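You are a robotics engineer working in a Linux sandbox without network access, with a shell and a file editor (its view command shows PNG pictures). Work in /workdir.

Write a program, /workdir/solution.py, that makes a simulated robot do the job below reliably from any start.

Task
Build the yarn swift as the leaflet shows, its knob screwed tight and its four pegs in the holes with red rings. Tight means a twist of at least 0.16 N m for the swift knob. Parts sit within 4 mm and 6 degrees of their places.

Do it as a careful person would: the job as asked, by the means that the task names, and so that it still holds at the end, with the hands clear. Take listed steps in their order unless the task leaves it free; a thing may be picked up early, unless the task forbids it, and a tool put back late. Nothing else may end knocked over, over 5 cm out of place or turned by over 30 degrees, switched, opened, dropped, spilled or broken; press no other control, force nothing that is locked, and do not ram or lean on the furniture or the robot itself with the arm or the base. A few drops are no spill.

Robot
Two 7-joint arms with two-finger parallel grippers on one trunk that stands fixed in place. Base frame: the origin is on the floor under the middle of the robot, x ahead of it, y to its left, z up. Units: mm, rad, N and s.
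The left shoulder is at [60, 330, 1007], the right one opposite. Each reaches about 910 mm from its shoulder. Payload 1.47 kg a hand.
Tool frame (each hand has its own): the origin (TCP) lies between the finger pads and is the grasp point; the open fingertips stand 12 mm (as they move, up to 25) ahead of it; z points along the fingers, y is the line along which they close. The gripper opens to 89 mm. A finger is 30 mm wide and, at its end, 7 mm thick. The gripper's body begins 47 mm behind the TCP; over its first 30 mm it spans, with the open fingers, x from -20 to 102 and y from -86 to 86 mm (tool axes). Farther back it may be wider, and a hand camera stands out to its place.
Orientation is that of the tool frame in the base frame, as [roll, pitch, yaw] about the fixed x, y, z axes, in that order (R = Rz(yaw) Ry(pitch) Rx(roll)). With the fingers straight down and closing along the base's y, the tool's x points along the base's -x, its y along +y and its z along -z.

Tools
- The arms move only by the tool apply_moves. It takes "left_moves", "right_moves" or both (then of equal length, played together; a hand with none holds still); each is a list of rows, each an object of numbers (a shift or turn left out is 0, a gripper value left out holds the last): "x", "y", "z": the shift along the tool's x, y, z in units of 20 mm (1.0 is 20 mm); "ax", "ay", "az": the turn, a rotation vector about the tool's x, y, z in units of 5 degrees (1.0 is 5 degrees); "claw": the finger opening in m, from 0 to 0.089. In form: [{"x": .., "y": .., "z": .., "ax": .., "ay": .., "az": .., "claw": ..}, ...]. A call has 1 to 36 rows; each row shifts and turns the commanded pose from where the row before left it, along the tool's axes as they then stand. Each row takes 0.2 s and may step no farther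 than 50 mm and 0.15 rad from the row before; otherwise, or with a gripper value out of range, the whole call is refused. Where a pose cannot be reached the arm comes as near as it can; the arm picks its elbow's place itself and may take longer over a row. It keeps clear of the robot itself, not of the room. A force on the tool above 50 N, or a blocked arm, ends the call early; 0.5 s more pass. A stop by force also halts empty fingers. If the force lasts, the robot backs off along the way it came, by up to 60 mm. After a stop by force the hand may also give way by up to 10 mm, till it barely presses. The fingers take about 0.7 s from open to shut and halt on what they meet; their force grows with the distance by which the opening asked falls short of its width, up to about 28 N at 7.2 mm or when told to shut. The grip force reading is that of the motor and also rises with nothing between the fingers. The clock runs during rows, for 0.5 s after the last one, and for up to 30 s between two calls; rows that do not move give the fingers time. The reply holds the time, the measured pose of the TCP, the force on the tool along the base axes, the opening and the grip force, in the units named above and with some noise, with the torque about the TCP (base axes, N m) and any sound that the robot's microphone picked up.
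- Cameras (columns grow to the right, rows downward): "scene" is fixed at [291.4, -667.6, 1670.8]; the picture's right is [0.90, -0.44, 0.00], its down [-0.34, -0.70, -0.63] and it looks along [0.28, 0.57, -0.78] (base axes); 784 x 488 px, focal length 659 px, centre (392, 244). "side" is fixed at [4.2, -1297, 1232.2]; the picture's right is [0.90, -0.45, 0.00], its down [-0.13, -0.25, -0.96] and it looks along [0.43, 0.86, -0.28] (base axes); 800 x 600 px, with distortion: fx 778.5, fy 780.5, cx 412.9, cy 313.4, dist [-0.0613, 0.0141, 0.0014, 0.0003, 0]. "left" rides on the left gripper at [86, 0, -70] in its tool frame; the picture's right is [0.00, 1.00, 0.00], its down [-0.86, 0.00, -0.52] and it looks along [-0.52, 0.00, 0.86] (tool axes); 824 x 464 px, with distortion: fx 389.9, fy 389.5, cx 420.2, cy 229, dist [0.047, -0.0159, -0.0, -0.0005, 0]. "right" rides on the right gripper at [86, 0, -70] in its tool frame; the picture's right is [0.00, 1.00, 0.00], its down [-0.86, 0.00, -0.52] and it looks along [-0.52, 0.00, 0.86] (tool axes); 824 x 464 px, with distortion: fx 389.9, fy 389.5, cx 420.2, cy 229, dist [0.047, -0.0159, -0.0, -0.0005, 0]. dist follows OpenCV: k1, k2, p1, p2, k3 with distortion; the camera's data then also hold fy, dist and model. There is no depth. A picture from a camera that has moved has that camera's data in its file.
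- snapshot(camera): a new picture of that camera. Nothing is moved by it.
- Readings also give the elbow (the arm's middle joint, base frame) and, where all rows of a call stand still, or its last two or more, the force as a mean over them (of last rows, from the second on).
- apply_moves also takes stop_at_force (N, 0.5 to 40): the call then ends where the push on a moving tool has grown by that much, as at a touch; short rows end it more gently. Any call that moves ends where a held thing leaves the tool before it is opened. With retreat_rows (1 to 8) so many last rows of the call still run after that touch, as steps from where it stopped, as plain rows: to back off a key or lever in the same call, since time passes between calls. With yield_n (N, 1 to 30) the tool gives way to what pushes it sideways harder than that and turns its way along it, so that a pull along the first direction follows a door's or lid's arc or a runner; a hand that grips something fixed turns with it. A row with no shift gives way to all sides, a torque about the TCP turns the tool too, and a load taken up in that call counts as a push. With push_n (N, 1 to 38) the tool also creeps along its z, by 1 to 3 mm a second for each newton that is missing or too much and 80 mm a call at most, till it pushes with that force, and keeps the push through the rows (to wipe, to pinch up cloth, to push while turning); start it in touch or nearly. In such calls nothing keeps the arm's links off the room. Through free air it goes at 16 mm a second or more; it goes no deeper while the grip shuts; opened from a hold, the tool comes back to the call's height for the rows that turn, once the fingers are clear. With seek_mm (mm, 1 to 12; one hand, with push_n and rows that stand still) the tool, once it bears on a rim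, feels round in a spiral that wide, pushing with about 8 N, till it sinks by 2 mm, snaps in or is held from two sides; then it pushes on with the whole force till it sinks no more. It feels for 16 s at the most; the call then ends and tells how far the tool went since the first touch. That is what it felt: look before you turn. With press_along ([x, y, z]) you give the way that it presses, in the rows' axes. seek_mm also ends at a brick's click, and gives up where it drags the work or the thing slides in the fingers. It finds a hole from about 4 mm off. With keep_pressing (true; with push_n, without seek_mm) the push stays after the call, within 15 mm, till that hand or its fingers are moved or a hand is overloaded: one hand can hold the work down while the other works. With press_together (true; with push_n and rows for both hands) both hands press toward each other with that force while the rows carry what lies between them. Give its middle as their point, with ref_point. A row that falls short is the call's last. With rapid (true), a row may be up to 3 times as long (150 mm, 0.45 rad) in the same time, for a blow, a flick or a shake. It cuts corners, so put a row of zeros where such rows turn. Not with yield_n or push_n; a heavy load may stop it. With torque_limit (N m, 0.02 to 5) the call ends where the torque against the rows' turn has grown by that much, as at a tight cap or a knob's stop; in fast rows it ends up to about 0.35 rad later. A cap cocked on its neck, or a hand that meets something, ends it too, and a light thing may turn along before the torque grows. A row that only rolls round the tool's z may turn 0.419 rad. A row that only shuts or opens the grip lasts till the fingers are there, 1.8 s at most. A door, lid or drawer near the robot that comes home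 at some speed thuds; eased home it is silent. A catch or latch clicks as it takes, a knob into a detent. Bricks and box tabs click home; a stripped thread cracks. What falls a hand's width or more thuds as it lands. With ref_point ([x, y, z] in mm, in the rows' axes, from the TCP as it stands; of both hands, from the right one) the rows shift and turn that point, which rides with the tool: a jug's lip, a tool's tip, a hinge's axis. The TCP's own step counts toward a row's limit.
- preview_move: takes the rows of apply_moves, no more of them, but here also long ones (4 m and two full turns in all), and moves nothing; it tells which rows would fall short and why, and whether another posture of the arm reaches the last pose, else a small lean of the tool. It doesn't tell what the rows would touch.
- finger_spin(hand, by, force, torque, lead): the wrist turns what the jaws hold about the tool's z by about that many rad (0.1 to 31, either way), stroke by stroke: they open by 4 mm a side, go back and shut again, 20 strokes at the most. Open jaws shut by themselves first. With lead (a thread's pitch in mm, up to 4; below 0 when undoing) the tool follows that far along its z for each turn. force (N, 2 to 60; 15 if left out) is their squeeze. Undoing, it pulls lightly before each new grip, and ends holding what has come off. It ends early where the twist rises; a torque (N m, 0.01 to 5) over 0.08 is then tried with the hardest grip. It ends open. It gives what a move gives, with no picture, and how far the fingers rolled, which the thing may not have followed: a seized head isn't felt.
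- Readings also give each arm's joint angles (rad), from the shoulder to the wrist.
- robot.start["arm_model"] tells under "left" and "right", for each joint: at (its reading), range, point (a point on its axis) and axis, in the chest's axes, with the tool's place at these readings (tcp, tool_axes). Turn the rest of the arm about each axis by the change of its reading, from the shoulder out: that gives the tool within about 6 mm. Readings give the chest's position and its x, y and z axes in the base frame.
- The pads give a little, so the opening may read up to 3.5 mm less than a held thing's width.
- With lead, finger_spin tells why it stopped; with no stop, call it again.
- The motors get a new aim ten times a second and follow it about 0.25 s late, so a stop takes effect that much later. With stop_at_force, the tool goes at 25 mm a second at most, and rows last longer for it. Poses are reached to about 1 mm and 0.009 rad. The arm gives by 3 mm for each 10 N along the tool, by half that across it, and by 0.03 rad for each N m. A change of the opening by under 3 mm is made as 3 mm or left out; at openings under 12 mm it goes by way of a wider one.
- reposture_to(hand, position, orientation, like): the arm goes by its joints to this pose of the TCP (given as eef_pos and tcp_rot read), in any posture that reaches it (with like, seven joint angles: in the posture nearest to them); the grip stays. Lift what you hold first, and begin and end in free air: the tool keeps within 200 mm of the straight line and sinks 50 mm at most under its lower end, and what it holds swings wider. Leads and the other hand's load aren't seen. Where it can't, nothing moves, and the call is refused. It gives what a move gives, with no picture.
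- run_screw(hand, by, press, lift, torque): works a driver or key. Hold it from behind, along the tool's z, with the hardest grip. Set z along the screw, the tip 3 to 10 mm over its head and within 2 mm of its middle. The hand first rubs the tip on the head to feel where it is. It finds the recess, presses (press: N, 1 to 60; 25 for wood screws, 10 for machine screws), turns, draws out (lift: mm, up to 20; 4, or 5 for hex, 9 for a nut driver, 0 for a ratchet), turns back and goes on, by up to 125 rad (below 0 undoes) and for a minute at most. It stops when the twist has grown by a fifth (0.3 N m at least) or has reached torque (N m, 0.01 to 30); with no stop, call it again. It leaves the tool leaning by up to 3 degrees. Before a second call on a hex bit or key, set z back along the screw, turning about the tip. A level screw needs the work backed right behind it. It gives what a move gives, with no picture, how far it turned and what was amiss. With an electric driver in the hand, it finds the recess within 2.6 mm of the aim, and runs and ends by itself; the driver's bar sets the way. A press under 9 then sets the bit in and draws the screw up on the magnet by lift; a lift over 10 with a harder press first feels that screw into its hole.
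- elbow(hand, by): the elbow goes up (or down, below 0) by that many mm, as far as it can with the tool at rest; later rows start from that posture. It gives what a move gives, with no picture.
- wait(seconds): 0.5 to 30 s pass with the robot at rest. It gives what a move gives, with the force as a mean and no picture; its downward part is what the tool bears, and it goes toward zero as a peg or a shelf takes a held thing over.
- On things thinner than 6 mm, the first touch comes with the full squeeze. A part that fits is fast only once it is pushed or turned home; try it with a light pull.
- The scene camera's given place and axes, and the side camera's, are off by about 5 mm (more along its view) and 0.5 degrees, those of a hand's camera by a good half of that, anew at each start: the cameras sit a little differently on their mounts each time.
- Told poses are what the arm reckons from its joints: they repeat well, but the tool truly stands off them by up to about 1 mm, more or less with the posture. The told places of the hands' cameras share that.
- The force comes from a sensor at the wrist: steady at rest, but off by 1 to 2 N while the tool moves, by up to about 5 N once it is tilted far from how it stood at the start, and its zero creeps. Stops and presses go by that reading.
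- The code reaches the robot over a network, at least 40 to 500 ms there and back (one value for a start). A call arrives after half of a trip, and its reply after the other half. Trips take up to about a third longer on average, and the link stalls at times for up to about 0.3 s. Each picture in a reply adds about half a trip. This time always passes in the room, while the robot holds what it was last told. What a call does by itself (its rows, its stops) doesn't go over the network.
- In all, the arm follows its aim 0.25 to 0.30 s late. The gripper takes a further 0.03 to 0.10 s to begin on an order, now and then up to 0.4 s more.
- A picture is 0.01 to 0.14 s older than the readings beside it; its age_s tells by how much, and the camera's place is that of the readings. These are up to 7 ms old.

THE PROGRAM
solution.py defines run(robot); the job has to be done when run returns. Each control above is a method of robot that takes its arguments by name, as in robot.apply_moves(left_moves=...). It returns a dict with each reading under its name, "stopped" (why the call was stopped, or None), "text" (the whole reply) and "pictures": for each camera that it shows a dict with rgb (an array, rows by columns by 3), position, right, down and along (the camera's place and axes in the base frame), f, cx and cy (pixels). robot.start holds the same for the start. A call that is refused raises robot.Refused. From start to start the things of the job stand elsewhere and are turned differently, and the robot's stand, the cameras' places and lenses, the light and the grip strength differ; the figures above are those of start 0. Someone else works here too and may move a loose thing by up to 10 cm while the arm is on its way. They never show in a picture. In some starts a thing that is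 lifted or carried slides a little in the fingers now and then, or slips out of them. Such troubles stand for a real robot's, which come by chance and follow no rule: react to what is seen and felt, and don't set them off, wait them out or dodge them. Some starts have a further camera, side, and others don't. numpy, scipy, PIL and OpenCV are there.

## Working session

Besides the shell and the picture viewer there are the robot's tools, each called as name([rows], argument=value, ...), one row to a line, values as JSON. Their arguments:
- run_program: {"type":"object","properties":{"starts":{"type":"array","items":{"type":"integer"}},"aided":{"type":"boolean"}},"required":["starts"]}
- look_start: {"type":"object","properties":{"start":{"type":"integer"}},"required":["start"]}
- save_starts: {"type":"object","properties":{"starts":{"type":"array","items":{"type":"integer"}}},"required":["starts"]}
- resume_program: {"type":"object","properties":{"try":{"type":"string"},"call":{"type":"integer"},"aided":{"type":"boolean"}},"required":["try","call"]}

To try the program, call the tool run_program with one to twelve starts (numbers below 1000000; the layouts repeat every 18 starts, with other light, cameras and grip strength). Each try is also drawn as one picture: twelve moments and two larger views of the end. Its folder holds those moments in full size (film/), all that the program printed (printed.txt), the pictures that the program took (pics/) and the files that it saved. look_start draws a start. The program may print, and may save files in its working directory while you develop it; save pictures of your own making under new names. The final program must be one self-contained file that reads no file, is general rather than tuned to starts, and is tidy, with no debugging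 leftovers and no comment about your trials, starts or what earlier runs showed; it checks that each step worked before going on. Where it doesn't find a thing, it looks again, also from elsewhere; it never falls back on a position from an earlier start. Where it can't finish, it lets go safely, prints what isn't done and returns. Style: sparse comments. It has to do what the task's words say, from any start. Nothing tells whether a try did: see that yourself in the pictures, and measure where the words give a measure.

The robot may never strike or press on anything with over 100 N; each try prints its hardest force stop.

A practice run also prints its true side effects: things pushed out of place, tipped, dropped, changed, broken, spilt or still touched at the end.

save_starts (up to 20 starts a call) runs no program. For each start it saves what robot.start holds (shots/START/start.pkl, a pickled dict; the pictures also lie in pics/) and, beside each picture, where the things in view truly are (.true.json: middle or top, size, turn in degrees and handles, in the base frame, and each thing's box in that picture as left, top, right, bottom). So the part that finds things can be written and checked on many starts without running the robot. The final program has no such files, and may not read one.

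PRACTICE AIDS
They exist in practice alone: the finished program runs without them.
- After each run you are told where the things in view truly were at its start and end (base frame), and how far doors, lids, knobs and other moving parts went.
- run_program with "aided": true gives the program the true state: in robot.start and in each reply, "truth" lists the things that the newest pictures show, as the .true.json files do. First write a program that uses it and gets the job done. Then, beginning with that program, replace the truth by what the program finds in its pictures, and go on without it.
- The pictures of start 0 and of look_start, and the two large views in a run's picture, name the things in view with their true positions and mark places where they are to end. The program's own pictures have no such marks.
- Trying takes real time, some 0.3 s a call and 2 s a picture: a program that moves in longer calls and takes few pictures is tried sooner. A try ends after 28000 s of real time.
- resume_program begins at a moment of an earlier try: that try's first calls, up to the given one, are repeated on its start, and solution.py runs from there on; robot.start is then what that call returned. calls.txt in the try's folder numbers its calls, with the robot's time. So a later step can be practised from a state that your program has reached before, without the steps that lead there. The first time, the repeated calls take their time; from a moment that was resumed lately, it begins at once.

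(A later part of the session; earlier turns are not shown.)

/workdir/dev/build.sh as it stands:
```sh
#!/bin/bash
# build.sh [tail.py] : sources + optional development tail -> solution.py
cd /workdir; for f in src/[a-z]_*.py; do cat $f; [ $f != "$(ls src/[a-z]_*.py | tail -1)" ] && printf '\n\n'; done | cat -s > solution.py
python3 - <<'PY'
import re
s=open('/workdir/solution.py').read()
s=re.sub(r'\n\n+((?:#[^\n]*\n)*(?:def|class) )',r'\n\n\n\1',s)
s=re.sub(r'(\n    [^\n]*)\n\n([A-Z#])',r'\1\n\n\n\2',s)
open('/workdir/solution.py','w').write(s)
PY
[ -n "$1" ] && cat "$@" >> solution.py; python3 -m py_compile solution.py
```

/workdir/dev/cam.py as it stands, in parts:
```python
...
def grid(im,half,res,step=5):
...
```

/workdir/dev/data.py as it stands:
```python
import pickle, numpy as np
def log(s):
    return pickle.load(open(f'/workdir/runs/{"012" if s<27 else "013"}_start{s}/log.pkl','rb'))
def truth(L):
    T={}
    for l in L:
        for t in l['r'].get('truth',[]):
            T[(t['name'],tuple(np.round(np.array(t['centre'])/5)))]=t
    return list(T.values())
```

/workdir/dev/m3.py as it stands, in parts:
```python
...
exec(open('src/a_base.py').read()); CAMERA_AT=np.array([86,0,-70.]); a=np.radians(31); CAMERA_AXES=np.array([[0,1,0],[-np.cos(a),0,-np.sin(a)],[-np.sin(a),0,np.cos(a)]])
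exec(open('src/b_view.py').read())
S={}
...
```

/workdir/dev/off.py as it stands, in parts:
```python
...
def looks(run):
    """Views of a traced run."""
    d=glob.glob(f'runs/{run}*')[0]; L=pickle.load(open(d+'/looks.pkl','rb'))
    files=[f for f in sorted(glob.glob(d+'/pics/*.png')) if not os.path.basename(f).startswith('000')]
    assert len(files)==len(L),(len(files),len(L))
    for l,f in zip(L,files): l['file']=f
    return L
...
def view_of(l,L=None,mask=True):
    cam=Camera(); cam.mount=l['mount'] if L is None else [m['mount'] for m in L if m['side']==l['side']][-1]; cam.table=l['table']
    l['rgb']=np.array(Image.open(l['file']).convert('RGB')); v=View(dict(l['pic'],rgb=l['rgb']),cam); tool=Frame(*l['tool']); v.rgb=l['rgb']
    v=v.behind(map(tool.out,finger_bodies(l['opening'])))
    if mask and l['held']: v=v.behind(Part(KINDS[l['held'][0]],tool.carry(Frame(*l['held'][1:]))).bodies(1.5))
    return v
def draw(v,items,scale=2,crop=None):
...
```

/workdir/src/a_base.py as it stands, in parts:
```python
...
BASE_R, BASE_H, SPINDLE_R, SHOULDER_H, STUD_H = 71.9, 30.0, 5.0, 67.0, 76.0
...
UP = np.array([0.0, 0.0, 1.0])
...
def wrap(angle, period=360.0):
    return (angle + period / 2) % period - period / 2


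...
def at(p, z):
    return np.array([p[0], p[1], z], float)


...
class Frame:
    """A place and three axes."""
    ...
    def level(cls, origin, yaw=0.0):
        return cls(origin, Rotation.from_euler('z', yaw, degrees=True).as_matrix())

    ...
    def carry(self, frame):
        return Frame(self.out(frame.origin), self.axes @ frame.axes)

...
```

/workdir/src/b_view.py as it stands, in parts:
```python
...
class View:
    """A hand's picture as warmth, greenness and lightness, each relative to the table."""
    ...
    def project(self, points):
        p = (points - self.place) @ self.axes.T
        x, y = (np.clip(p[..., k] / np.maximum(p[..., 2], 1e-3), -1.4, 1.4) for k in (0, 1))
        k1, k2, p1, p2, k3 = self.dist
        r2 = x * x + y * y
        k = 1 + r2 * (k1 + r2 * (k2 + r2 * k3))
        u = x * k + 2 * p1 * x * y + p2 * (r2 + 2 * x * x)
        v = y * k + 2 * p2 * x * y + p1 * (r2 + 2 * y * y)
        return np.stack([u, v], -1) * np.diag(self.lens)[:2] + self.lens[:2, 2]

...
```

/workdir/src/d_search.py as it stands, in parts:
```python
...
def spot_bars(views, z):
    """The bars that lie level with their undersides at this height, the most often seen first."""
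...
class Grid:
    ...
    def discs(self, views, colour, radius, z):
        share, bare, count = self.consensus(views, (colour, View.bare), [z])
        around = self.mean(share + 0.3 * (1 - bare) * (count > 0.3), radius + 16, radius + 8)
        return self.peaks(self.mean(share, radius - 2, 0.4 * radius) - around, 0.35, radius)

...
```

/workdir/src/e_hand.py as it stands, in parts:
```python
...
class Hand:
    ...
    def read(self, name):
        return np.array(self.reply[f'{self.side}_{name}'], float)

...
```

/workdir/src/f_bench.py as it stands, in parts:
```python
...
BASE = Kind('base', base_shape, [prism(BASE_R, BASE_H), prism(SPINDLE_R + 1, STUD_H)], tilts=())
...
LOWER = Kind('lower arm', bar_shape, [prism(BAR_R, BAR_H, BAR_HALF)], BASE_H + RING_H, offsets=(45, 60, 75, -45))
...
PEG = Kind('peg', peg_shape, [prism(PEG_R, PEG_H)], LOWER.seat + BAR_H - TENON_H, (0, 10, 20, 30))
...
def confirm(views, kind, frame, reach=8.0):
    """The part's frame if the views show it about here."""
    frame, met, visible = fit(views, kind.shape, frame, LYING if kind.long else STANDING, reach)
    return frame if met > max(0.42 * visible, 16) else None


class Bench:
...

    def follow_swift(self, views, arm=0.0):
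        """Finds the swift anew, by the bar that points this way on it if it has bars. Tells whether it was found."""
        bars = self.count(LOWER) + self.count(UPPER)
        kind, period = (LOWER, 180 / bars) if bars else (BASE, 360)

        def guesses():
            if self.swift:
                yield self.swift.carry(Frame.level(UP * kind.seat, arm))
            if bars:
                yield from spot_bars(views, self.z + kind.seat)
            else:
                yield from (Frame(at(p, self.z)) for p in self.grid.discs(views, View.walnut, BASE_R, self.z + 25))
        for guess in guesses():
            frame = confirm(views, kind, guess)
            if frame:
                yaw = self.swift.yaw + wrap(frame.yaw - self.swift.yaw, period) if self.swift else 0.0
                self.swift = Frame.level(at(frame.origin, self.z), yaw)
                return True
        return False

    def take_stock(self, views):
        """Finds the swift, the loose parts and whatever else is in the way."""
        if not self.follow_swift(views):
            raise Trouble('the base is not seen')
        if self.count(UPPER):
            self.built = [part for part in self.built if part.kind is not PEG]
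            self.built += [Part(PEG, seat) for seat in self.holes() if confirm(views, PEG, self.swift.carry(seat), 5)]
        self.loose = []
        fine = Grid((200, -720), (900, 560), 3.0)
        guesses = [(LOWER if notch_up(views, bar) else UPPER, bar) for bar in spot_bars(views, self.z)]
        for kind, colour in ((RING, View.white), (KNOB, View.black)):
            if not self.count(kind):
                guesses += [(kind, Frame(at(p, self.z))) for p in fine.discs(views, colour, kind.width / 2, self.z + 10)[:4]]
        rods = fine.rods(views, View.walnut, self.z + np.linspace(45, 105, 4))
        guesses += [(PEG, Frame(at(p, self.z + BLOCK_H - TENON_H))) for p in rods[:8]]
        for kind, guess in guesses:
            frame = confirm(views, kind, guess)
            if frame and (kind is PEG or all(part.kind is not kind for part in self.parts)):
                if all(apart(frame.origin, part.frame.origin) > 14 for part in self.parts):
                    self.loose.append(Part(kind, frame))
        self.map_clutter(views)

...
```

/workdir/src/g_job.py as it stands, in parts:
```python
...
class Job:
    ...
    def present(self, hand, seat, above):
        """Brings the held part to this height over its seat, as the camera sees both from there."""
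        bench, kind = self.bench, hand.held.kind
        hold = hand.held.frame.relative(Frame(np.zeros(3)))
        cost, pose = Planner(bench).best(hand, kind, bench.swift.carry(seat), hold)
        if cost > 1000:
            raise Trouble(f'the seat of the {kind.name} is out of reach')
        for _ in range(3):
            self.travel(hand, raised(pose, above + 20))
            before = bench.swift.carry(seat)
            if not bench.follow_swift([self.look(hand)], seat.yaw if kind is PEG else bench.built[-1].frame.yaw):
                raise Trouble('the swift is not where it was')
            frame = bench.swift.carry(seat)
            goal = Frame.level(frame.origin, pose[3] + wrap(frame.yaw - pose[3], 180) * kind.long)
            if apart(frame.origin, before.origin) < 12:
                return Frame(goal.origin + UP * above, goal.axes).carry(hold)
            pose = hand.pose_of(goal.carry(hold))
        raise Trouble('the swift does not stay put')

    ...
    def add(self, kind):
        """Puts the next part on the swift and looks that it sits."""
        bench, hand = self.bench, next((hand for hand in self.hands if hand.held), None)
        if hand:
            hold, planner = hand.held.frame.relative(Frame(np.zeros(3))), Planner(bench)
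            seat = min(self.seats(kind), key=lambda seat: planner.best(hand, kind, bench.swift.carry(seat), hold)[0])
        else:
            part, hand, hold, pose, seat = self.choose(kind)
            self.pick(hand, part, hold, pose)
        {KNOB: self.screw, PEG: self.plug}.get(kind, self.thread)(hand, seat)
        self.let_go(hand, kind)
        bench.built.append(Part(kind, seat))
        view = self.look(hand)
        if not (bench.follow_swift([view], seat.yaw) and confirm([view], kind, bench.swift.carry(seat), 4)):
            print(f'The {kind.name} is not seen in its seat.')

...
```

run_program(starts=[36], aided=true)

```text
start 36: the program ran to its end; ended at 286 s after 148 calls; force stops 0; side effects: swift lower is still touched; picture: runs/021_start36/film.png
truly, at the start (base frame, mm): swift base middle [671.0, -42.0, 758.0], turned -115.0 degrees; bearing ring middle [459.0, -164.0, 728.0], turned 111.0 degrees; lower swift arm middle [602.0, 215.0, 730.0], turned -2.0 degrees; upper swift arm middle [631.0, -356.0, 730.0], turned -7.0 degrees; swift peg middle [649.0, 114.0, 783.0], turned -73.0 degrees; swift peg middle [711.0, 133.0, 783.0], turned -73.0 degrees; swift peg middle [642.0, -233.0, 783.0], turned -72.0 degrees; swift peg middle [703.0, -213.0, 783.0], turned -72.0 degrees; swift knob middle [539.0, -22.0, 729.0], turned 76.0 degrees; peg block middle [680.0, 123.0, 732.0], turned -73.0 degrees; peg block middle [672.0, -223.0, 732.0], turned -72.0 degrees
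truly, at the end (base frame, mm): swift base middle [671.0, -42.0, 758.0], turned -115.0 degrees; bearing ring middle [671.0, -42.0, 758.0], turned 114.0 degrees; lower swift arm middle [446.0, 480.0, 1021.0], turned 0.0 degrees; upper swift arm middle [631.0, -356.0, 730.0], turned -7.0 degrees; swift peg middle [649.0, 114.0, 783.0], turned -73.0 degrees; swift peg middle [711.0, 133.0, 783.0], turned -73.0 degrees; swift peg middle [642.0, -233.0, 783.0], turned -72.0 degrees; swift peg middle [703.0, -213.0, 783.0], turned -72.0 degrees; swift knob middle [539.0, -22.0, 729.0], turned 76.0 degrees; braiding stand top middle [530.0, -505.0, 743.0], turned -90.0 degrees; rest block middle [530.0, -505.0, 727.0], turned -90.0 degrees; braiding stand leg middle [680.0, -471.0, 821.0], turned -90.0 degrees; braiding stand leg middle [680.0, -539.0, 821.0], turned -90.0 degrees; large counterweight middle [465.0, -680.0, 726.0], turned -90.0 degrees; braiding stand leg middle [740.0, -471.0, 821.0], turned -90.0 degrees; braiding stand leg middle [740.0, -539.0, 821.0], turned -90.0 degrees
Trouble: the swift is not where it was.
Trouble: the swift is not where it was.
Trouble: the swift is not where it was.
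Trouble: the swift is not where it was.
```

```bash
cd /workdir; sed -n '/> add/,$p' runs/021_start36/trace.txt | head -44 | grep -v "^  #.* op [0-9.]* *$" | cut -c1-230; python3 - <<'EOF'
exec(open('dev/off.py').read())
L=looks('021'); l=L[16]; v=view_of(l); cv2.imwrite('v/a.png',draw(v,[(base_shape,Frame([671,-41.8,720]))],1))
EOF
```

```text
> add bearing ring (after call 42)
> pick right    (after call 42)
  pic 13 call 45 
    fit ring_shape 1 [ 459.3 -164.3  721. ] 0.0 moved [ 0.9 -0.1 -0. ] lean 0.0 59/60
  #49 90s r [ 459.  -164.8  746.8] F [ 0.  -0.2  0.4] op 55.9 {'stop_at_force': 6}  
> present right   (after call 51)
  pic 14 call 54 held bearing ring off(tool) [0.3 0.2 0.6] tilt 0
    fit base_shape 1 [671. -42. 721.] 0.0 moved [ 0.2  0.2 -0. ] lean 0.0 49/51
  #58 105s r [670.6 -41.4 812.9] F [-0.3 -0.5 -0.2] op 42.1 {'stop_at_force': 4} row 11 (right hand): FORCE 
  #59 110s r [670.7 -41.7 777.1] F [-0.3  0.   0.7] op 42.1 {'stop_at_force': 4} row 21 (right hand): FORCE 
  #60 111s r [670.7 -41.7 777.1] F [ 0.2 -0.1  0.8] op 42.1 {'stop_at_force': 4} row 3 (right hand): FORCE 
> let_go right bearing ring (after call 60)
  pic 15 call 64 
    fit base_shape 1 [671.2 -42.3 721. ] 90.0 moved [-0.3 -0.1 -0. ] lean 0.0 65/68
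    fit ring_shape 1 [671.1 -41.8 751. ] 180.0 moved [ 0.  -0.5 -0. ] lean 0.0 43/60
> add lower arm (after call 64)
> pick left    (after call 64)
  pic 16 call 68 
    fit bar_shape 1 [601.4 214.9 721. ] 178.3 moved [ 0.4  0.6 -0. ] lean 0.0 46/72
  #70 132s l [556.8 216.6 747.9] F [-0.1  0.4  0.3] op 42.4 {'stop_at_force': 6}  
> present left   (after call 72)
  pic 17 call 75 held lower swift arm off(tool) [ 1.1 -0.5  1.3] tilt 0
    fit base_shape 1 [671.2 -42.3 721. ] 130.0 moved [0. 0. 0.] lean 0.0 0/3
!! Trouble: the swift is not where it was.
> survey (after call 75)
```

View /workdir/v/a.png

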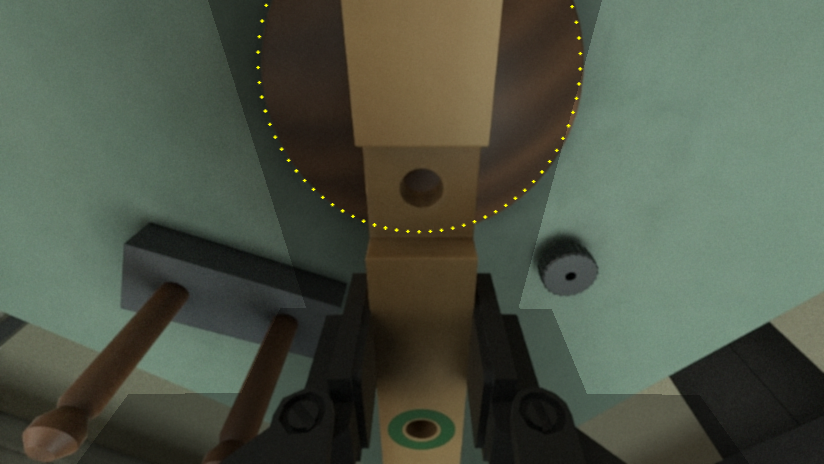

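```bash
cd /workdir; python3 - <<'EOF'
p='src/b_view.py'; s=open(p).read()
s=s.replace("-1.4, 1.4) for k","-9, 9) for k").replace("r2 = x * x + y * y\n","r2 = np.minimum(x * x + y * y, 2.0)\n")
open(p,'w').write(s)
EOF
dev/build.sh dev/trace.py
```

```text
(no output)
```

run_program(starts=[36], aided=true)

```text
start 36: the program ran to its end; ended at 327 s after 172 calls; force stops 0; side effects: swift upper is still touched; picture: runs/022_start36/film.png
truly, at the start (base frame, mm): swift base middle [671.0, -42.0, 758.0], turned -115.0 degrees; bearing ring middle [459.0, -164.0, 728.0], turned 111.0 degrees; lower swift arm middle [602.0, 215.0, 730.0], turned -2.0 degrees; upper swift arm middle [631.0, -356.0, 730.0], turned -7.0 degrees; swift peg middle [649.0, 114.0, 783.0], turned -73.0 degrees; swift peg middle [711.0, 133.0, 783.0], turned -73.0 degrees; swift peg middle [642.0, -233.0, 783.0], turned -72.0 degrees; swift peg middle [703.0, -213.0, 783.0], turned -72.0 degrees; swift knob middle [539.0, -22.0, 729.0], turned 76.0 degrees; peg block middle [680.0, 123.0, 732.0], turned -73.0 degrees; peg block middle [672.0, -223.0, 732.0], turned -72.0 degrees
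truly, at the end (base frame, mm): swift base middle [671.0, -42.0, 758.0], turned -115.0 degrees; bearing ring middle [671.0, -43.0, 758.0], turned 114.0 degrees; lower swift arm middle [671.0, -43.0, 776.0], turned 40.0 degrees; upper swift arm middle [445.0, -478.0, 1021.0], turned 0.0 degrees; swift peg middle [649.0, 114.0, 783.0], turned -73.0 degrees; swift peg middle [711.0, 133.0, 783.0], turned -73.0 degrees; swift peg middle [642.0, -233.0, 783.0], turned -72.0 degrees; swift peg middle [703.0, -213.0, 783.0], turned -72.0 degrees; swift knob middle [539.0, -22.0, 729.0], turned 76.0 degrees; braiding stand top middle [530.0, -505.0, 743.0], turned -90.0 degrees; rest block middle [530.0, -505.0, 727.0], turned -90.0 degrees; braiding stand leg middle [680.0, -471.0, 821.0], turned -90.0 degrees; braiding stand leg middle [680.0, -539.0, 821.0], turned -90.0 degrees; large counterweight middle [465.0, -680.0, 726.0], turned -90.0 degrees; braiding stand leg middle [740.0, -471.0, 821.0], turned -90.0 degrees; braiding stand leg middle [740.0, -539.0, 821.0], turned -90.0 degrees
The lower arm is not seen in its seat.
Trouble: the swift is not where it was.
Trouble: the swift is not where it was.
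Trouble: the swift is not where it was.
Trouble: the swift is not where it was.
```

```bash
cd /workdir; sed -n '/> add lower/,$p' runs/022_start36/trace.txt | head -44 | grep -v "^  #.* op [0-9.]* *$" | cut -c1-230; python3 - <<'EOF'
exec(open('dev/off.py').read())
L=looks('022'); cv2.imwrite('v/a.png',np.hstack([draw(view_of(L[k]),[(bar_shape,Frame.level([671,-42.5,766.6],40))],1) for k in (17,19)]))
EOF
```

```text
> add lower arm (after call 64)
> pick left    (after call 64)
  pic 16 call 68 
    fit bar_shape 1 [601.8 214.8 721. ] 178.3 moved [-0.1  0.6 -0. ] lean 0.0 52/72
  #72 135s l [557.1 215.7 747.4] F [-0.5  0.1  0.1] op 42.4 {'stop_at_force': 6}  
> present left   (after call 74)
  pic 17 call 77 held lower swift arm off(tool) [0.3 0.8 0.8] tilt 0
    fit base_shape 1 [670.1 -42.6 721. ] 130.0 moved [ 0.3  1.1 -0. ] lean 0.0 34/35
  #81 154s l [636.3 -71.8 793.7] F [-0.9  0.8  1. ] op 28.1 {'stop_at_force': 4} row 22 (left hand): FORCE 
  #82 156s l [636.5 -71.8 793.6] F [-0.5  0.7  0.6] op 28.1 {'stop_at_force': 4} row 3 (left hand): FORCE 
> let_go left lower arm (after call 82)
  pic 18 call 86 
    fit bar_shape 1 [670.5 -43.1 767. ] -140.1 moved [ 0.   0.6 -0. ] lean 0.0 50/72
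    fit bar_shape 1 [670.5 -43.1 767. ] -50.1 moved [0. 0. 0.] lean 0.0 0/122
!! The lower arm is not seen in its seat.
> add upper arm (after call 86)
> pick right    (after call 86)
  pic 19 call 90 
    fit bar_shape 1 [ 630.8 -356.4  721. ] 173.2 moved [-0.1  0.2 -0. ] lean 0.0 72/72
  #94 180s r [ 585.8 -351.1  748.5] F [-0.  -0.   0.3] op 42.1 {'stop_at_force': 6}  
> present right   (after call 96)
  pic 20 call 99 held upper swift arm off(tool) [0.2 0.6 0.9] tilt 0
    fit bar_shape 1 [670.5 -43.1 767. ] -50.1 moved [0. 0. 0.] lean 0.0 0/86
```

View /workdir/v/a.png

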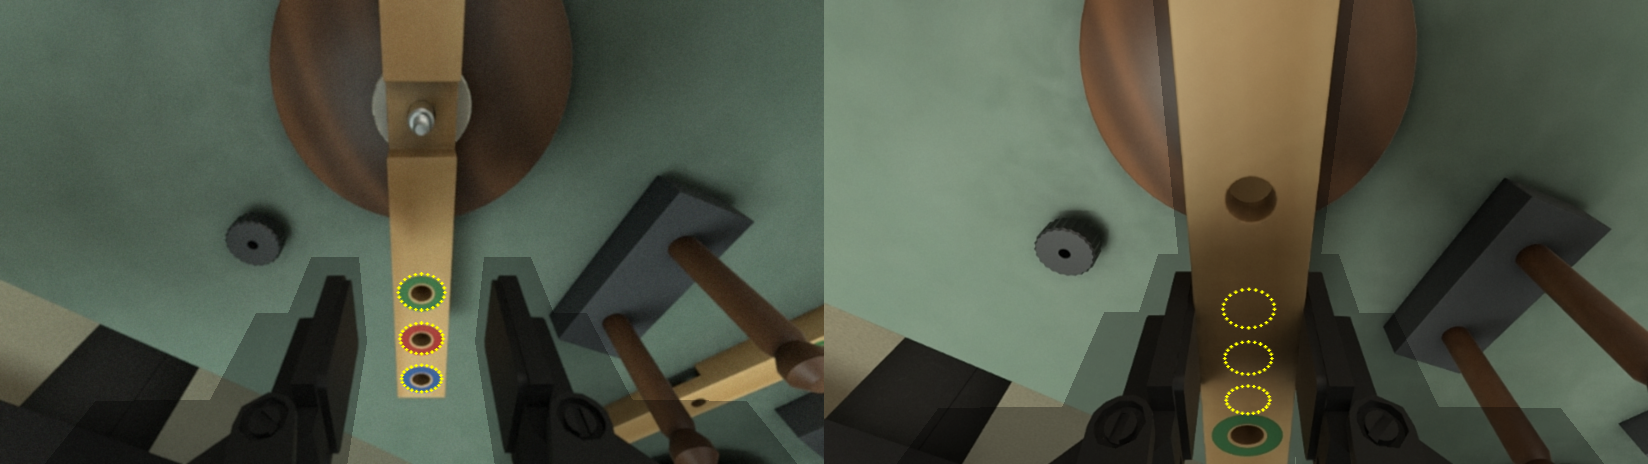

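```bash
cd /workdir; python3 - <<'EOF'
p='src/f_bench.py'; s=open(p).read()
a=s.index("    def follow_swift"); b=s.index("    def take_stock")
s=s[:a]+'''    def follow_swift(self, views, arm=None):
        """Finds the swift anew: by its base, or by a bar, if possible the one that points along arm. Tells whether it was found."""
        bars = [part for part in self.built if part.kind.long]
        kind = LOWER if bars else BASE
        arm = arm if len(bars) == 2 and arm is not None else bars[0].frame.yaw if bars else 0.0

        def guesses():
            if self.swift:
                yield from (self.swift.carry(Frame.level(UP * kind.seat, arm + 90 * k)) for k in range(max(1, len(bars))))
            if bars:
                yield from spot_bars(views, self.z + kind.seat)
            else:
                yield from (Frame(at(p, self.z)) for p in self.grid.discs(views, View.walnut, BASE_R, self.z + 25))
        for guess in guesses():
            frame = confirm(views, kind, guess)
            if frame:
                yaw = self.swift.yaw if self.swift else 0.0
                self.swift = Frame.level(at(frame.origin, self.z), yaw + (wrap(frame.yaw - yaw - arm, 180 / len(bars)) if bars else 0))
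                return True
        return False

'''+s[b:]
open(p,'w').write(s)
p='src/g_job.py'; s=open(p).read()
s=s.replace("seat.yaw if kind is PEG else bench.built[-1].frame.yaw)","seat.yaw)")
open(p,'w').write(s)
EOF
dev/build.sh dev/trace.py
```

```text
(no output)
```

run_program(starts=[36], aided=true)

```text
start 36: the program ran to its end; ended at 701 s after 307 calls; force stops 0; side effects: none; picture: runs/023_start36/film.png
truly, at the start (base frame, mm): swift base middle [671.0, -42.0, 758.0], turned -115.0 degrees; bearing ring middle [459.0, -164.0, 728.0], turned 111.0 degrees; lower swift arm middle [602.0, 215.0, 730.0], turned -2.0 degrees; upper swift arm middle [631.0, -356.0, 730.0], turned -7.0 degrees; swift peg middle [649.0, 114.0, 783.0], turned -73.0 degrees; swift peg middle [711.0, 133.0, 783.0], turned -73.0 degrees; swift peg middle [642.0, -233.0, 783.0], turned -72.0 degrees; swift peg middle [703.0, -213.0, 783.0], turned -72.0 degrees; swift knob middle [539.0, -22.0, 729.0], turned 76.0 degrees; peg block middle [680.0, 123.0, 732.0], turned -73.0 degrees; peg block middle [672.0, -223.0, 732.0], turned -72.0 degrees
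truly, at the end (base frame, mm): swift base middle [661.0, -47.0, 758.0], turned -116.0 degrees; bearing ring middle [661.0, -47.0, 758.0], turned 114.0 degrees; lower swift arm middle [661.0, -47.0, 776.0], turned -46.0 degrees; upper swift arm middle [662.0, -47.0, 776.0], turned 44.0 degrees; swift peg middle [580.0, 37.0, 825.0], turned -79.0 degrees; swift peg middle [746.0, 35.0, 825.0], turned -79.0 degrees; swift peg middle [578.0, -128.0, 825.0], turned -60.0 degrees; swift peg middle [743.0, -131.0, 825.0], turned -34.0 degrees; swift knob middle [661.0, -47.0, 796.0], turned 141.0 degrees; braiding stand top middle [530.0, -505.0, 743.0], turned -90.0 degrees; rest block middle [530.0, -505.0, 727.0], turned -90.0 degrees; braiding stand leg middle [680.0, -471.0, 821.0], turned -90.0 degrees; braiding stand leg middle [680.0, -539.0, 821.0], turned -90.0 degrees; large counterweight middle [465.0, -680.0, 726.0], turned -90.0 degrees; braiding stand leg middle [740.0, -471.0, 821.0], turned -90.0 degrees; braiding stand leg middle [740.0, -539.0, 821.0], turned -90.0 degrees
Trouble: the fingers meet something beside the lower arm.
Trouble: the lower arm does not go down the spindle.
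The peg is not seen in its seat.
The peg is not seen in its seat.
```

```bash
cd /workdir; cat > dev/tr.sh <<'EOF'
#!/bin/bash
# tr.sh run from to : trace without surveys
awk '/^> survey/{print; skip=1} /^> add|^!!/{skip=0} !skip' /workdir/runs/$1*/trace.txt | sed -n "/$2/,/${3:-NEVER}/p" | sed "s/ hand)//; s/{'stop_at_force': \([0-9]*\)}/S\1/; s/  */ /g; s/\[ /[/g" | cut -c1-${W:-210}
EOF
chmod +x dev/tr.sh; dev/tr.sh 023 'add lower' 'add peg'
```

```text
> add lower arm (after call 59)
> pick left (after call 59)
 #60 115s r [400.1 -480. 1040. ] F [-0.2 -0.2 0.3] op 55.9 
 #61 118s l [557.1 216.7 827.2] F [0. 0.1 0.2] op 42.4 
 pic 16 call 63 
 fit bar_shape 1 [601.5 214.9 720.9] 178.3 moved [0.2 0.6 -0. ] lean 0.0 46/72
 #64 121s l [557. 217.7 787.8] F [-0.1 0.1 0.2] op 42.4 
 #65 122s l [557.1 215.7 787.1] F [-0.2 0.4 0.3] op 42.4 
 #66 124s l [557.2 215.7 789.5] F [-0.1 0.3 0.1] op 42.4 
 #67 127s l [557.5 215.3 763.7] F [-0.7 0.4 0.8] op 42.4 S6 row 16 (left: FORCE 
 #68 128s l [557.6 215.2 763.7] F [-0.4 0.3 0.7] op 42.4 S6 row 3 (left: FORCE 
 #69 130s l [557. 215.8 813.8] F [-0.6 0.2 0.2] op 42.4 
!! Trouble: the fingers meet something beside the lower arm.
> survey (after call 69)
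> add lower arm (after call 90)
> pick left (after call 90)
 #91 176s l [652.8 224.8 827.9] F [-0.1 0.3 0.2] op 42.4 
 pic 23 call 93 
 fit bar_shape 1 [697. 224.2 720.9] 178.2 moved [0.4 0.6 -0. ] lean 0.0 57/72
 #94 178s l [652.8 224.9 788. ] F [-0.1 0.2 0.4] op 42.4 
 #95 180s l [651.8 225.3 788. ] F [-0.1 0.1 0.6] op 42.4 
 #96 185s l [652.4 225.8 748.7] F [-0.3 0.7 0.2] op 42.4 S6 
 #97 186s l [652.4 225.8 748.9] F [-0.3 0.8 0.4] op 28.1 
 #98 188s l [651.8 225.5 777.7] F [-0.4 0.3 -0.8] op 28.1 
> present left (after call 98)
 #99 191s l [641.8 -7.8 852. ] F [-0.1 0.1 -0.5] op 28.1 
 pic 24 call 101 held lower swift arm off(tool) [0.4 0.1 1. ] tilt 0
 fit base_shape 1 [670. -42.6 720.9] 40.0 moved [-0.9 0.2 -0. ] lean 0.0 35/35
 #102 194s l [640.9 -8.4 831.9] F [-0.4 0.4 -0.8] op 28.1 
 #103 197s l [641.8 -9.1 815.6] F [0.3 0.4 0.7] op 28.1 S4 row 11 (left: FORCE 
 #104 198s l [641.7 -8.9 815.5] F [-0.3 0.5 1.7] op 28.1 S4 row 4 (left: FORCE 
 #105 213s l [639.5 -8.5 800.2] F [-0.1 0.9 4.8] op 28.1 {'push_n': 6, 'seek_mm': 3} row 3 (left: it sank and bears again, or is held from two sides the left tool went since the first touch: [-2.2, 0.3, -15.2]
 #106 214s l [639.5 -8.5 799.9] F [0.4 0.1 1.2] op 28.1 S4 row 3 (left: FORCE 
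 #107 215s l [639.5 -8.5 799.7] F [-0.2 0.1 1.6] op 28.1 S4 row 3 (left: FORCE 
 #108 217s l [639.6 -8.1 799.1] F [-3.9 2.4 6.5] op 28.1 {'push_n': 10} 
 #109 218s l [639.6 -8.4 798. ] F [0.6 -1.1 0.7] op 28.1 S4 row 3 (left: FORCE 
 #110 219s l [639.6 -8.5 798.1] F [0.5 -0.4 1.2] op 28.1 S4 row 3 (left: FORCE 
 #111 220s l [639.6 -8.3 797.7] F [-3.4 2. 6.4] op 28.1 {'push_n': 10} 
 #112 222s l [639.7 -8.4 797.7] F [1.1 -0.8 1.2] op 28.1 S4 row 3 (left: FORCE 
 #113 223s l [639.8 -8.4 797.8] F [0.7 -0.7 1.3] op 28.1 S4 row 3 (left: FORCE 
 #114 224s l [639.5 -8.5 797.5] F [-3.6 1.9 6.7] op 28.1 {'push_n': 10} 
!! Trouble: the lower arm does not go down the spindle.
> survey (after call 114)
> add lower arm (after call 135)
> present left (after call 135)
 #136 270s l [640.4 -7.3 847.8] F [0.1 0.1 -0.7] op 28.1 
 pic 31 call 138 held lower swift arm off(tool) [0.1 -0.3 -4.1] tilt 4
 fit base_shape 1 [667.4 -41.7 720.9] 40.0 moved [-1. 0.2 -0. ] lean 0.0 36/36
 #139 272s l [639.1 -7.4 826.9] F [-0.2 0.3 -1. ] op 28.1 
 #140 273s l [639. -7.5 833.3] F [-0.5 0.5 -0.8] op 28.1 
 #141 277s l [639.5 -7.1 811.1] F [-0.9 1.3 0.6] op 28.1 S4 row 14 (left: FORCE 
 #142 278s l [639.5 -6.9 810.9] F [-1.1 1.3 0.9] op 28.1 S4 row 3 (left: FORCE 
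 #143 279s l [639. -6.7 803.6] F [-1. 2.1 1.9] op 28.1 {'push_n': 10} 
 #144 280s l [639.1 -7. 801.1] F [1.7 0.5 -2.1] op 28.1 S4 row 4 (left: FORCE 
 #145 282s l [639.1 -6.9 796.6] F [1.8 0.5 -2.3] op 28.1 S4 row 5 (left: FORCE 
 #146 283s l [639. -7. 795.] F [2. 0.5 -2.5] op 28.1 S4 row 3 (left: FORCE 
 #147 285s l [638.8 -7. 793.7] F [0.5 2.1 0.4] op 28.1 S4 
> let_go left lower arm (after call 147)
 #148 286s l [639.1 -7.1 792.8] F [-0.1 0.9 0.3] op 42.4 
 #149 288s l [638.8 -7.3 863.2] F [-0.7 0.4 0.7] op 42.4 
 pic 32 call 151 
 fit bar_shape 1 [666.8 -41.5 766.9] 132.1 moved [0.5 0.3 -0. ] lean 0.0 50/72
 fit bar_shape 1 [666.8 -41.5 766.9] 132.1 moved [0. -0. -0.] lean 0.0 52/72
> add upper arm (after call 151)
> pick right (after call 151)
 #152 294s l [400.9 480.5 1039.3] F [-0.9 0.5 0.6] op 42.4 
 #153 299s r [571.7 -347.6 828.8] F [-0.2 -0.1 0.1] op 42.1 
 pic 33 call 155 
 fit bar_shape 1 [630.7 -356. 720.9] 173.3 moved [0. -0.2 -0. ] lean 0.0 72/72
 #156 301s r [572.1 -347.6 789.2] F [0.1 -0.1 -0.1] op 42.1 
 #157 302s r [571.1 -349.1 789.5] F [-0.2 -0. 0.1] op 42.1 
 #158 308s r [571.6 -349.2 749.6] F [-0.1 0. 0.4] op 42.1 S6 
 #159 309s r [571. -349.3 748.7] F [-0.1 -0.2 0.5] op 28.1 
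 #160 311s r [571. -348.3 779.7] F [-0.1 -0.1 -1.2] op 28.1 
> present right (after call 160)
 #161 315s r [620.4 -82.2 854.3] F [-0.1 0.2 -1. ] op 28.1 
 pic 34 call 163 held upper swift arm off(tool) [-0. 0. 0.8] tilt 0
 fit bar_shape 1 [668.4 -40.8 766.9] 132.3 moved [-0.5 -1.6 -0. ] lean 0.0 87/87
 #164 317s r [622.6 -80.8 834.3] F [0.2 -0. -1.3] op 28.1 
 #165 319s r [624. -82.3 832.9] F [-0.1 -0.1 -0.8] op 28.1 
 #166 320s r [624.6 -81.5 832.2] F [-0.1 -0.1 -0.9] op 28.1 
 #167 325s r [624.3 -81.2 794.5] F [-0.5 -0.3 0.2] op 28.1 S4 row 21 (right: FORCE 
 #168 326s r [624.1 -81.3 794.3] F [-0.1 -0.4 0.5] op 28.1 S4 row 3 (right: FORCE 
> let_go right upper arm (after call 168)
 #169 327s r [624.2 -81.2 794.3] F [-0.1 -0.2 0.2] op 42.4 
 #170 329s r [623.7 -81.4 864.2] F [-0.3 -0.1 0.3] op 42.4 
 pic 35 call 172 
 fit bar_shape 1 [668.7 -40.6 766.9] -137.5 moved [-0.3 0.1 -0. ] lean 0.0 72/72
 fit bar_shape 1 [668.7 -40.6 766.9] -137.5 moved [-0. -0. -0.] lean 0.0 72/72
> add knob (after call 172)
> pick right (after call 172)
 #173 333s r [538.5 -22.5 828.2] F [-0. 0.1 -0. ] op 46.4 
 pic 36 call 175 
 fit knob_shape 1 [539.2 -21. 720.9] -0.0 moved [0.6 1. -0. ] lean 0.0 56/60
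 #176 335s r [539.4 -21.7 788.2] F [0.1 0. -0.1] op 46.4 
 #177 336s r [539.8 -21. 788.1] F [-0.1 0.1 0.3] op 46.4 
 #178 338s r [539. -20.3 788.2] F [-0.1 -0.1 0.3] op 46.4 
 #179 343s r [539.5 -20.8 748. ] F [-0.1 -0.1 0.3] op 46.4 S6 
 #180 344s r [539.4 -20.8 748.1] F [-0.1 -0.2 0.2] op 31.3 
 #181 347s r [539.3 -20.7 777.9] F [-0. -0.2 -0.1] op 31.3 
> present right (after call 181)
 #182 350s r [667.6 -41.3 852.6] F [0.1 -0.2 0.1] op 31.3 
 pic 37 call 184 held swift knob off(tool) [-0.3 0.3 1.3] tilt 1
 fit bar_shape 1 [668. -41. 766.9] -47.9 moved [-0.2 -0.7 0. ] lean 0.0 24/93
 fit bar_shape 1 [668.4 -40.6 766.9] 42.7 moved [-0.2 0.2 -0. ] lean 0.0 87/93
 #185 352s r [667.8 -40.6 832.3] F [0.1 -0.1 -0.2] op 31.3 
 #186 354s r [667.9 -40.4 821.2] F [0. -0.4 0.7] op 30.8 S4 row 8 (right: FORCE 
 #187 356s r [667.9 -40.4 821.2] F [0. -0.1 0.7] op 30.8 S4 row 3 (right: FORCE 
 #188 369s r [661.3 -45.7 820.7] F [-0.9 -1. 5.2] op 30.8 {'push_n': 6, 'seek_mm': 3} the right tool went since the first touch: [-6.5, -5.4, -0.5]
 #189 389s r [661.6 -46.2 819.8] F [-0. -0.2 0.2] op 46.7 {'by': 6.283185307179586, 'force': 15, 'torque': 0.25, 'lead': 1} fingers rolled: 6.283 | strokes: 3
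 #190 394s r [661.3 -46.5 819.9] F [-0.2 -0.3 0.4] op 46.7 
 #191 414s r [661.6 -46.7 819.3] F [0.1 -0.3 0. ] op 47.2 {'by': 6.283185307179586, 'force': 15, 'torque': 0.25, 'lead': 1} fingers rolled: 6.283 | strokes: 3
 #192 419s r [661.8 -46.9 818.8] F [0.1 -0.4 0.4] op 47.2 
 #193 439s r [661.5 -47. 818.4] F [0. -0.1 0.1] op 47.2 {'by': 6.283185307179586, 'force': 15, 'torque': 0.25, 'lead': 1} fingers rolled: 6.283 | strokes: 3
 #194 445s r [661. -46.5 818.4] F [-0.1 -0.4 0.2] op 47.2 
 #195 464s r [661.5 -46.3 817.2] F [-0.1 -0.4 0.2] op 47.2 {'by': 6.283185307179586, 'force': 15, 'torque': 0.25, 'lead': 1} fingers rolled: 6.283 | strokes: 3
 #196 470s r [661.7 -46.3 817.6] F [0.2 -0.2 0.2] op 47.2 
 #197 490s r [661.3 -47. 815.9] F [-0. -0.1 0.1] op 47.2 {'by': 6.283185307179586, 'force': 15, 'torque': 0.25, 'lead': 1} fingers rolled: 6.283 | strokes: 3
 #198 495s r [661.6 -45.4 816.9] F [-0.3 -0.5 0.4] op 47.2 
 #199 522s r [661.1 -46.6 814.3] F [-0.2 -0.2 0.1] op 46.7 {'by': 6.283185307179586, 'force': 15, 'torque': 0.25, 'lead': 1} the twist at the wrist rose to the torque asked for fingers rolled: 5.445 | strokes: 
> let_go right knob (after call 199)
 #200 523s r [661.1 -46.6 814.3] F [-0.1 -0.2 0.2] op 46.7 
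 #201 525s r [661.1 -46.5 884.4] F [-0.4 0. 0.4] op 46.7 
 pic 38 call 203 
 fit bar_shape 1 [668. -39.8 766.9] -42.5 moved [-0.9 0.3 -0. ] lean 0.0 14/28
 fit bar_shape 1 [661.6 -46.3 766.9] 41.8 moved [-8.9 0.4 -0. ] lean 0.0 140/140
 fit knob_shape 1 [661.6 -46.8 787.9] -48.2 moved [0.3 -0.3 -0. ] lean 0.0 52/60
> add peg (after call 203)
```

View /workdir/runs/023_start36/film.png

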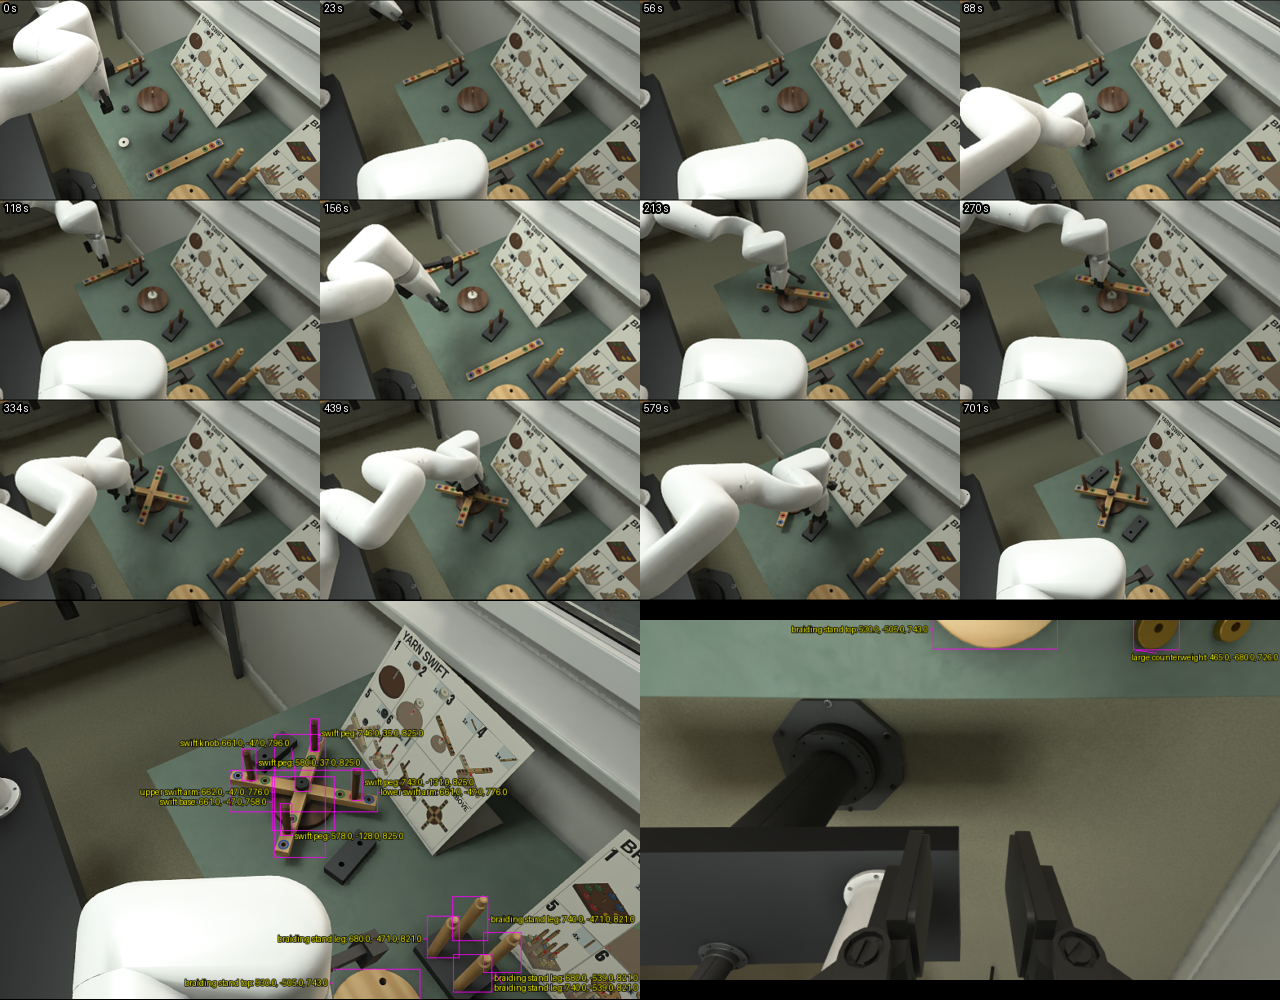

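```bash
cd /workdir; W=130 dev/tr.sh 023 'add peg' | grep -v "^>" | awk '/fit|pic|!!|S4|S6/ || /op 1[56]/' | head -100
```

```text
 pic 39 call 207 
 fit peg_shape 1 [648.3 113.1 730.9] 0.0 moved [-0.9 -0.1 -0. ] lean 0.0 55/70
 #210 545s l [648.2 112.8 807. ] F [-0.1 0.3 1. ] op 30.5 S6 
 #211 546s l [648.2 112.8 807. ] F [-0.1 0.3 0.9] op 15.9 
 #212 548s l [648.3 112.4 837.4] F [-0.2 0.7 0.4] op 15.9 
 #213 550s l [584.1 40.5 889.9] F [-0.2 0.3 0.9] op 15.9 
 pic 40 call 215 held swift peg off(tool) [1.1 0.1 0.8] tilt 0
 fit bar_shape 1 [660.4 -46.7 766.9] 132.1 moved [0.6 1.1 -0. ] lean 0.0 31/44
 #216 553s l [580.2 42.3 869.2] F [-0.1 0.1 0.6] op 15.9 
 #217 555s l [580.7 42.2 861.2] F [-0. 0.2 1.4] op 15.9 S6 
 #218 556s l [580.4 41.9 860.5] F [0.1 0.2 1.5] op 15.9 
 #219 557s l [580.5 41.9 859.4] F [-0. 0.3 1.5] op 15.9 
 #220 558s l [580.4 42. 858.6] F [-0.1 0.3 1.6] op 15.9 
 #221 560s l [580.4 42. 858.1] F [-0.2 0.4 2. ] op 15.9 
 #222 561s l [581.3 41.3 857.9] F [0. 0.4 1.3] op 15.9 
 #223 563s l [581.4 40.6 845. ] F [1.6 -1.6 2.1] op 15.9 S4 
 #224 565s l [581.1 40.9 846.6] F [1.8 -1.8 1. ] op 15.9 
 pic 41 call 228 
 fit bar_shape 1 [660.5 -46.6 766.9] 132.7 moved [0. -0.1 -0. ] lean 0.0 38/72
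 fit peg_shape 1 [581.6 39.2 772.9] 132.7 moved [-0.5 -0.1 -0. ] lean 0.0 23/69
!! The peg is not seen in its seat.
 pic 42 call 232 
 fit peg_shape 1 [642. -232.8 730.9] 0.0 moved [0. 0. -0.] lean 0.0 63/69
 #234 587s r [641.8 -232.5 807.8] F [-0.2 -0. 0.4] op 30.0 S6 
 #235 588s r [641.8 -232.5 807.8] F [-0.2 -0.1 0.5] op 15.7 
 #236 591s r [641.6 -232.3 837.9] F [-0.1 0.1 0. ] op 15.7 
 #237 593s r [573.8 -125.4 890.3] F [-0.5 0.1 0.1] op 15.7 
 pic 43 call 239 held swift peg off(tool) [-0.2 0.6 0.4] tilt 0
 fit bar_shape 1 [661.7 -47.2 766.9] -138.1 moved [-0.5 1.3 -0. ] lean 0.0 46/48
 #240 596s r [571.9 -127.4 871. ] F [0. -0.2 -0.2] op 15.7 
 #241 598s r [571.4 -126.8 862. ] F [0.1 -0.2 0.5] op 15.7 S6 
 #242 599s r [571.3 -126.6 861. ] F [0. -0.1 0.6] op 15.7 
 #243 600s r [571.3 -126.6 861. ] F [0. -0. 0.5] op 15.7 
 #244 601s r [571.2 -126.9 859.9] F [-0.1 -0. 0.8] op 15.7 
 #245 603s r [571.3 -126.7 859.1] F [-0.1 -0. 1. ] op 15.7 
 #246 604s r [572.6 -126.4 859.3] F [-0.1 0. 0.8] op 15.7 
 #247 605s r [572.6 -126.4 859.3] F [-0.1 0. 0.7] op 15.7 
 #248 606s r [573.4 -125.5 858.5] F [0.3 -0.1 0.6] op 15.7 
 #249 609s r [573.8 -125.6 845.4] F [0.7 0.7 1.4] op 15.7 S4 
 #250 610s r [573.6 -125.6 848.2] F [1.3 1.2 0.6] op 15.7 
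 pic 44 call 254 
 fit bar_shape 1 [661.8 -46.8 766.9] -138.6 moved [-0.4 -0.3 -0. ] lean 0.0 51/72
 fit peg_shape 1 [574.9 -124.1 772.9] -138.6 moved [-0.7 0.6 -0. ] lean 0.0 29/69
 pic 45 call 257 
 fit peg_shape 1 [702.5 -212.8 730.9] 0.0 moved [-0.1 -0.1 -0. ] lean 0.0 65/68
 #260 626s r [703.1 -212.2 807.1] F [-0.2 0.4 0.3] op 29.7 S6 
 #261 627s r [703.1 -212.3 807.2] F [-0.2 0.3 0.4] op 15.7 
 #262 629s r [703.8 -212.3 836.9] F [-0.3 0.5 0.2] op 15.7 
 #263 632s r [741.2 -133.9 889.1] F [0.1 0.1 0.7] op 15.7 
 pic 46 call 265 held swift peg off(tool) [0.2 -0.1 0.9] tilt 0
 fit bar_shape 1 [661.4 -46.4 766.9] -47.8 moved [-0.6 -0.1 -0. ] lean 0.0 67/69
 #266 634s r [743.6 -134.4 868.6] F [0.2 -0. 0.3] op 15.7 
 #267 636s r [742.9 -133.9 869. ] F [-0.1 -0.1 0.5] op 15.7 
 #268 637s r [742.2 -134.8 869. ] F [-0.1 -0. 0.3] op 15.7 
 #269 639s r [741.9 -135.4 860.8] F [0.1 -0.1 1.2] op 15.7 S6 
 #270 640s r [741.9 -135.5 859.8] F [0. -0.1 1.4] op 15.7 
 #271 641s r [741.8 -135.3 858.7] F [0. -0.1 1.4] op 15.7 
 #272 643s r [742.4 -134.8 857.6] F [-0. -0. 1.8] op 15.7 
 #273 645s r [741.3 -133.9 857.8] F [-0.3 0.4 1.2] op 15.7 
 #274 646s r [740.9 -133.7 854.7] F [-0.8 0.6 0.1] op 15.7 S4 row 4 (right: FORCE 
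 #275 648s r [741.9 -133.3 846.9] F [-1.9 1.9 2.2] op 15.7 S4 
 #276 649s r [740.9 -133.9 847.1] F [-1.2 1.7 1.4] op 15.7 
 pic 47 call 280 
 fit bar_shape 1 [660.9 -46.6 766.9] -45.6 moved [-0.2 -0.5 -0. ] lean 0.0 90/98
 fit peg_shape 1 [743.5 -129.9 772.9] -45.6 moved [0.3 0.7 -0. ] lean 0.0 40/68
 pic 48 call 284 
 fit peg_shape 1 [709.5 132.4 730.9] 0.0 moved [-0.6 -0.2 -0. ] lean 0.0 50/62
 #287 671s l [709.8 131.4 806.4] F [-0.5 -0.3 1.2] op 29.7 S6 
 #288 672s l [709.8 131.4 806.4] F [-0.6 -0.2 1.1] op 15.9 
 #289 674s l [709.1 132.2 835.7] F [-0.9 -0.4 1.1] op 15.9 
 #290 677s l [744.8 33.9 887.3] F [-0.6 -0.7 0.9] op 15.9 
 pic 49 call 292 held swift peg off(tool) [0.5 -0. 1.2] tilt 0
 fit bar_shape 1 [660.4 -47. 766.9] 44.5 moved [-0.6 0.1 -0. ] lean 0.0 47/67
 #293 679s l [746.4 37. 867.7] F [-0.5 -0.3 0.7] op 15.9 
 #294 681s l [746.9 37. 859.3] F [-0.9 -0.4 1.5] op 15.9 S6 
 #295 682s l [746.6 36.8 858.4] F [-0.9 -0.4 1.7] op 15.9 
 #296 684s l [746.6 37. 857.4] F [-0.8 -0.4 1.7] op 15.9 
 #297 685s l [746.6 37. 856.9] F [-0.9 -0.3 2.1] op 15.9 
 #298 686s l [745.7 35.6 856.8] F [-0.8 -0.3 1.8] op 15.9 
 #299 687s l [745.7 35.7 857. ] F [-1.1 -0.5 1.5] op 15.9 
 #300 689s l [745.3 35.1 853.7] F [-1.5 -0.9 0.4] op 15.9 S4 row 5 (left: FORCE 
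 #301 691s l [744.6 35.8 845.1] F [-1.3 -1.2 2.1] op 15.9 S4 
 #302 692s l [745.5 35.4 847.5] F [-1.3 -1. 1.3] op 15.9 
 pic 50 call 306 
 fit bar_shape 1 [660. -47. 766.9] 44.2 moved [-0.3 0.3 -0. ] lean 0.0 68/117
 fit peg_shape 1 [744.6 34.5 772.9] 44.2 moved [0.5 -0.7 -0. ] lean 0.0 25/64
!! The peg is not seen in its seat.
```

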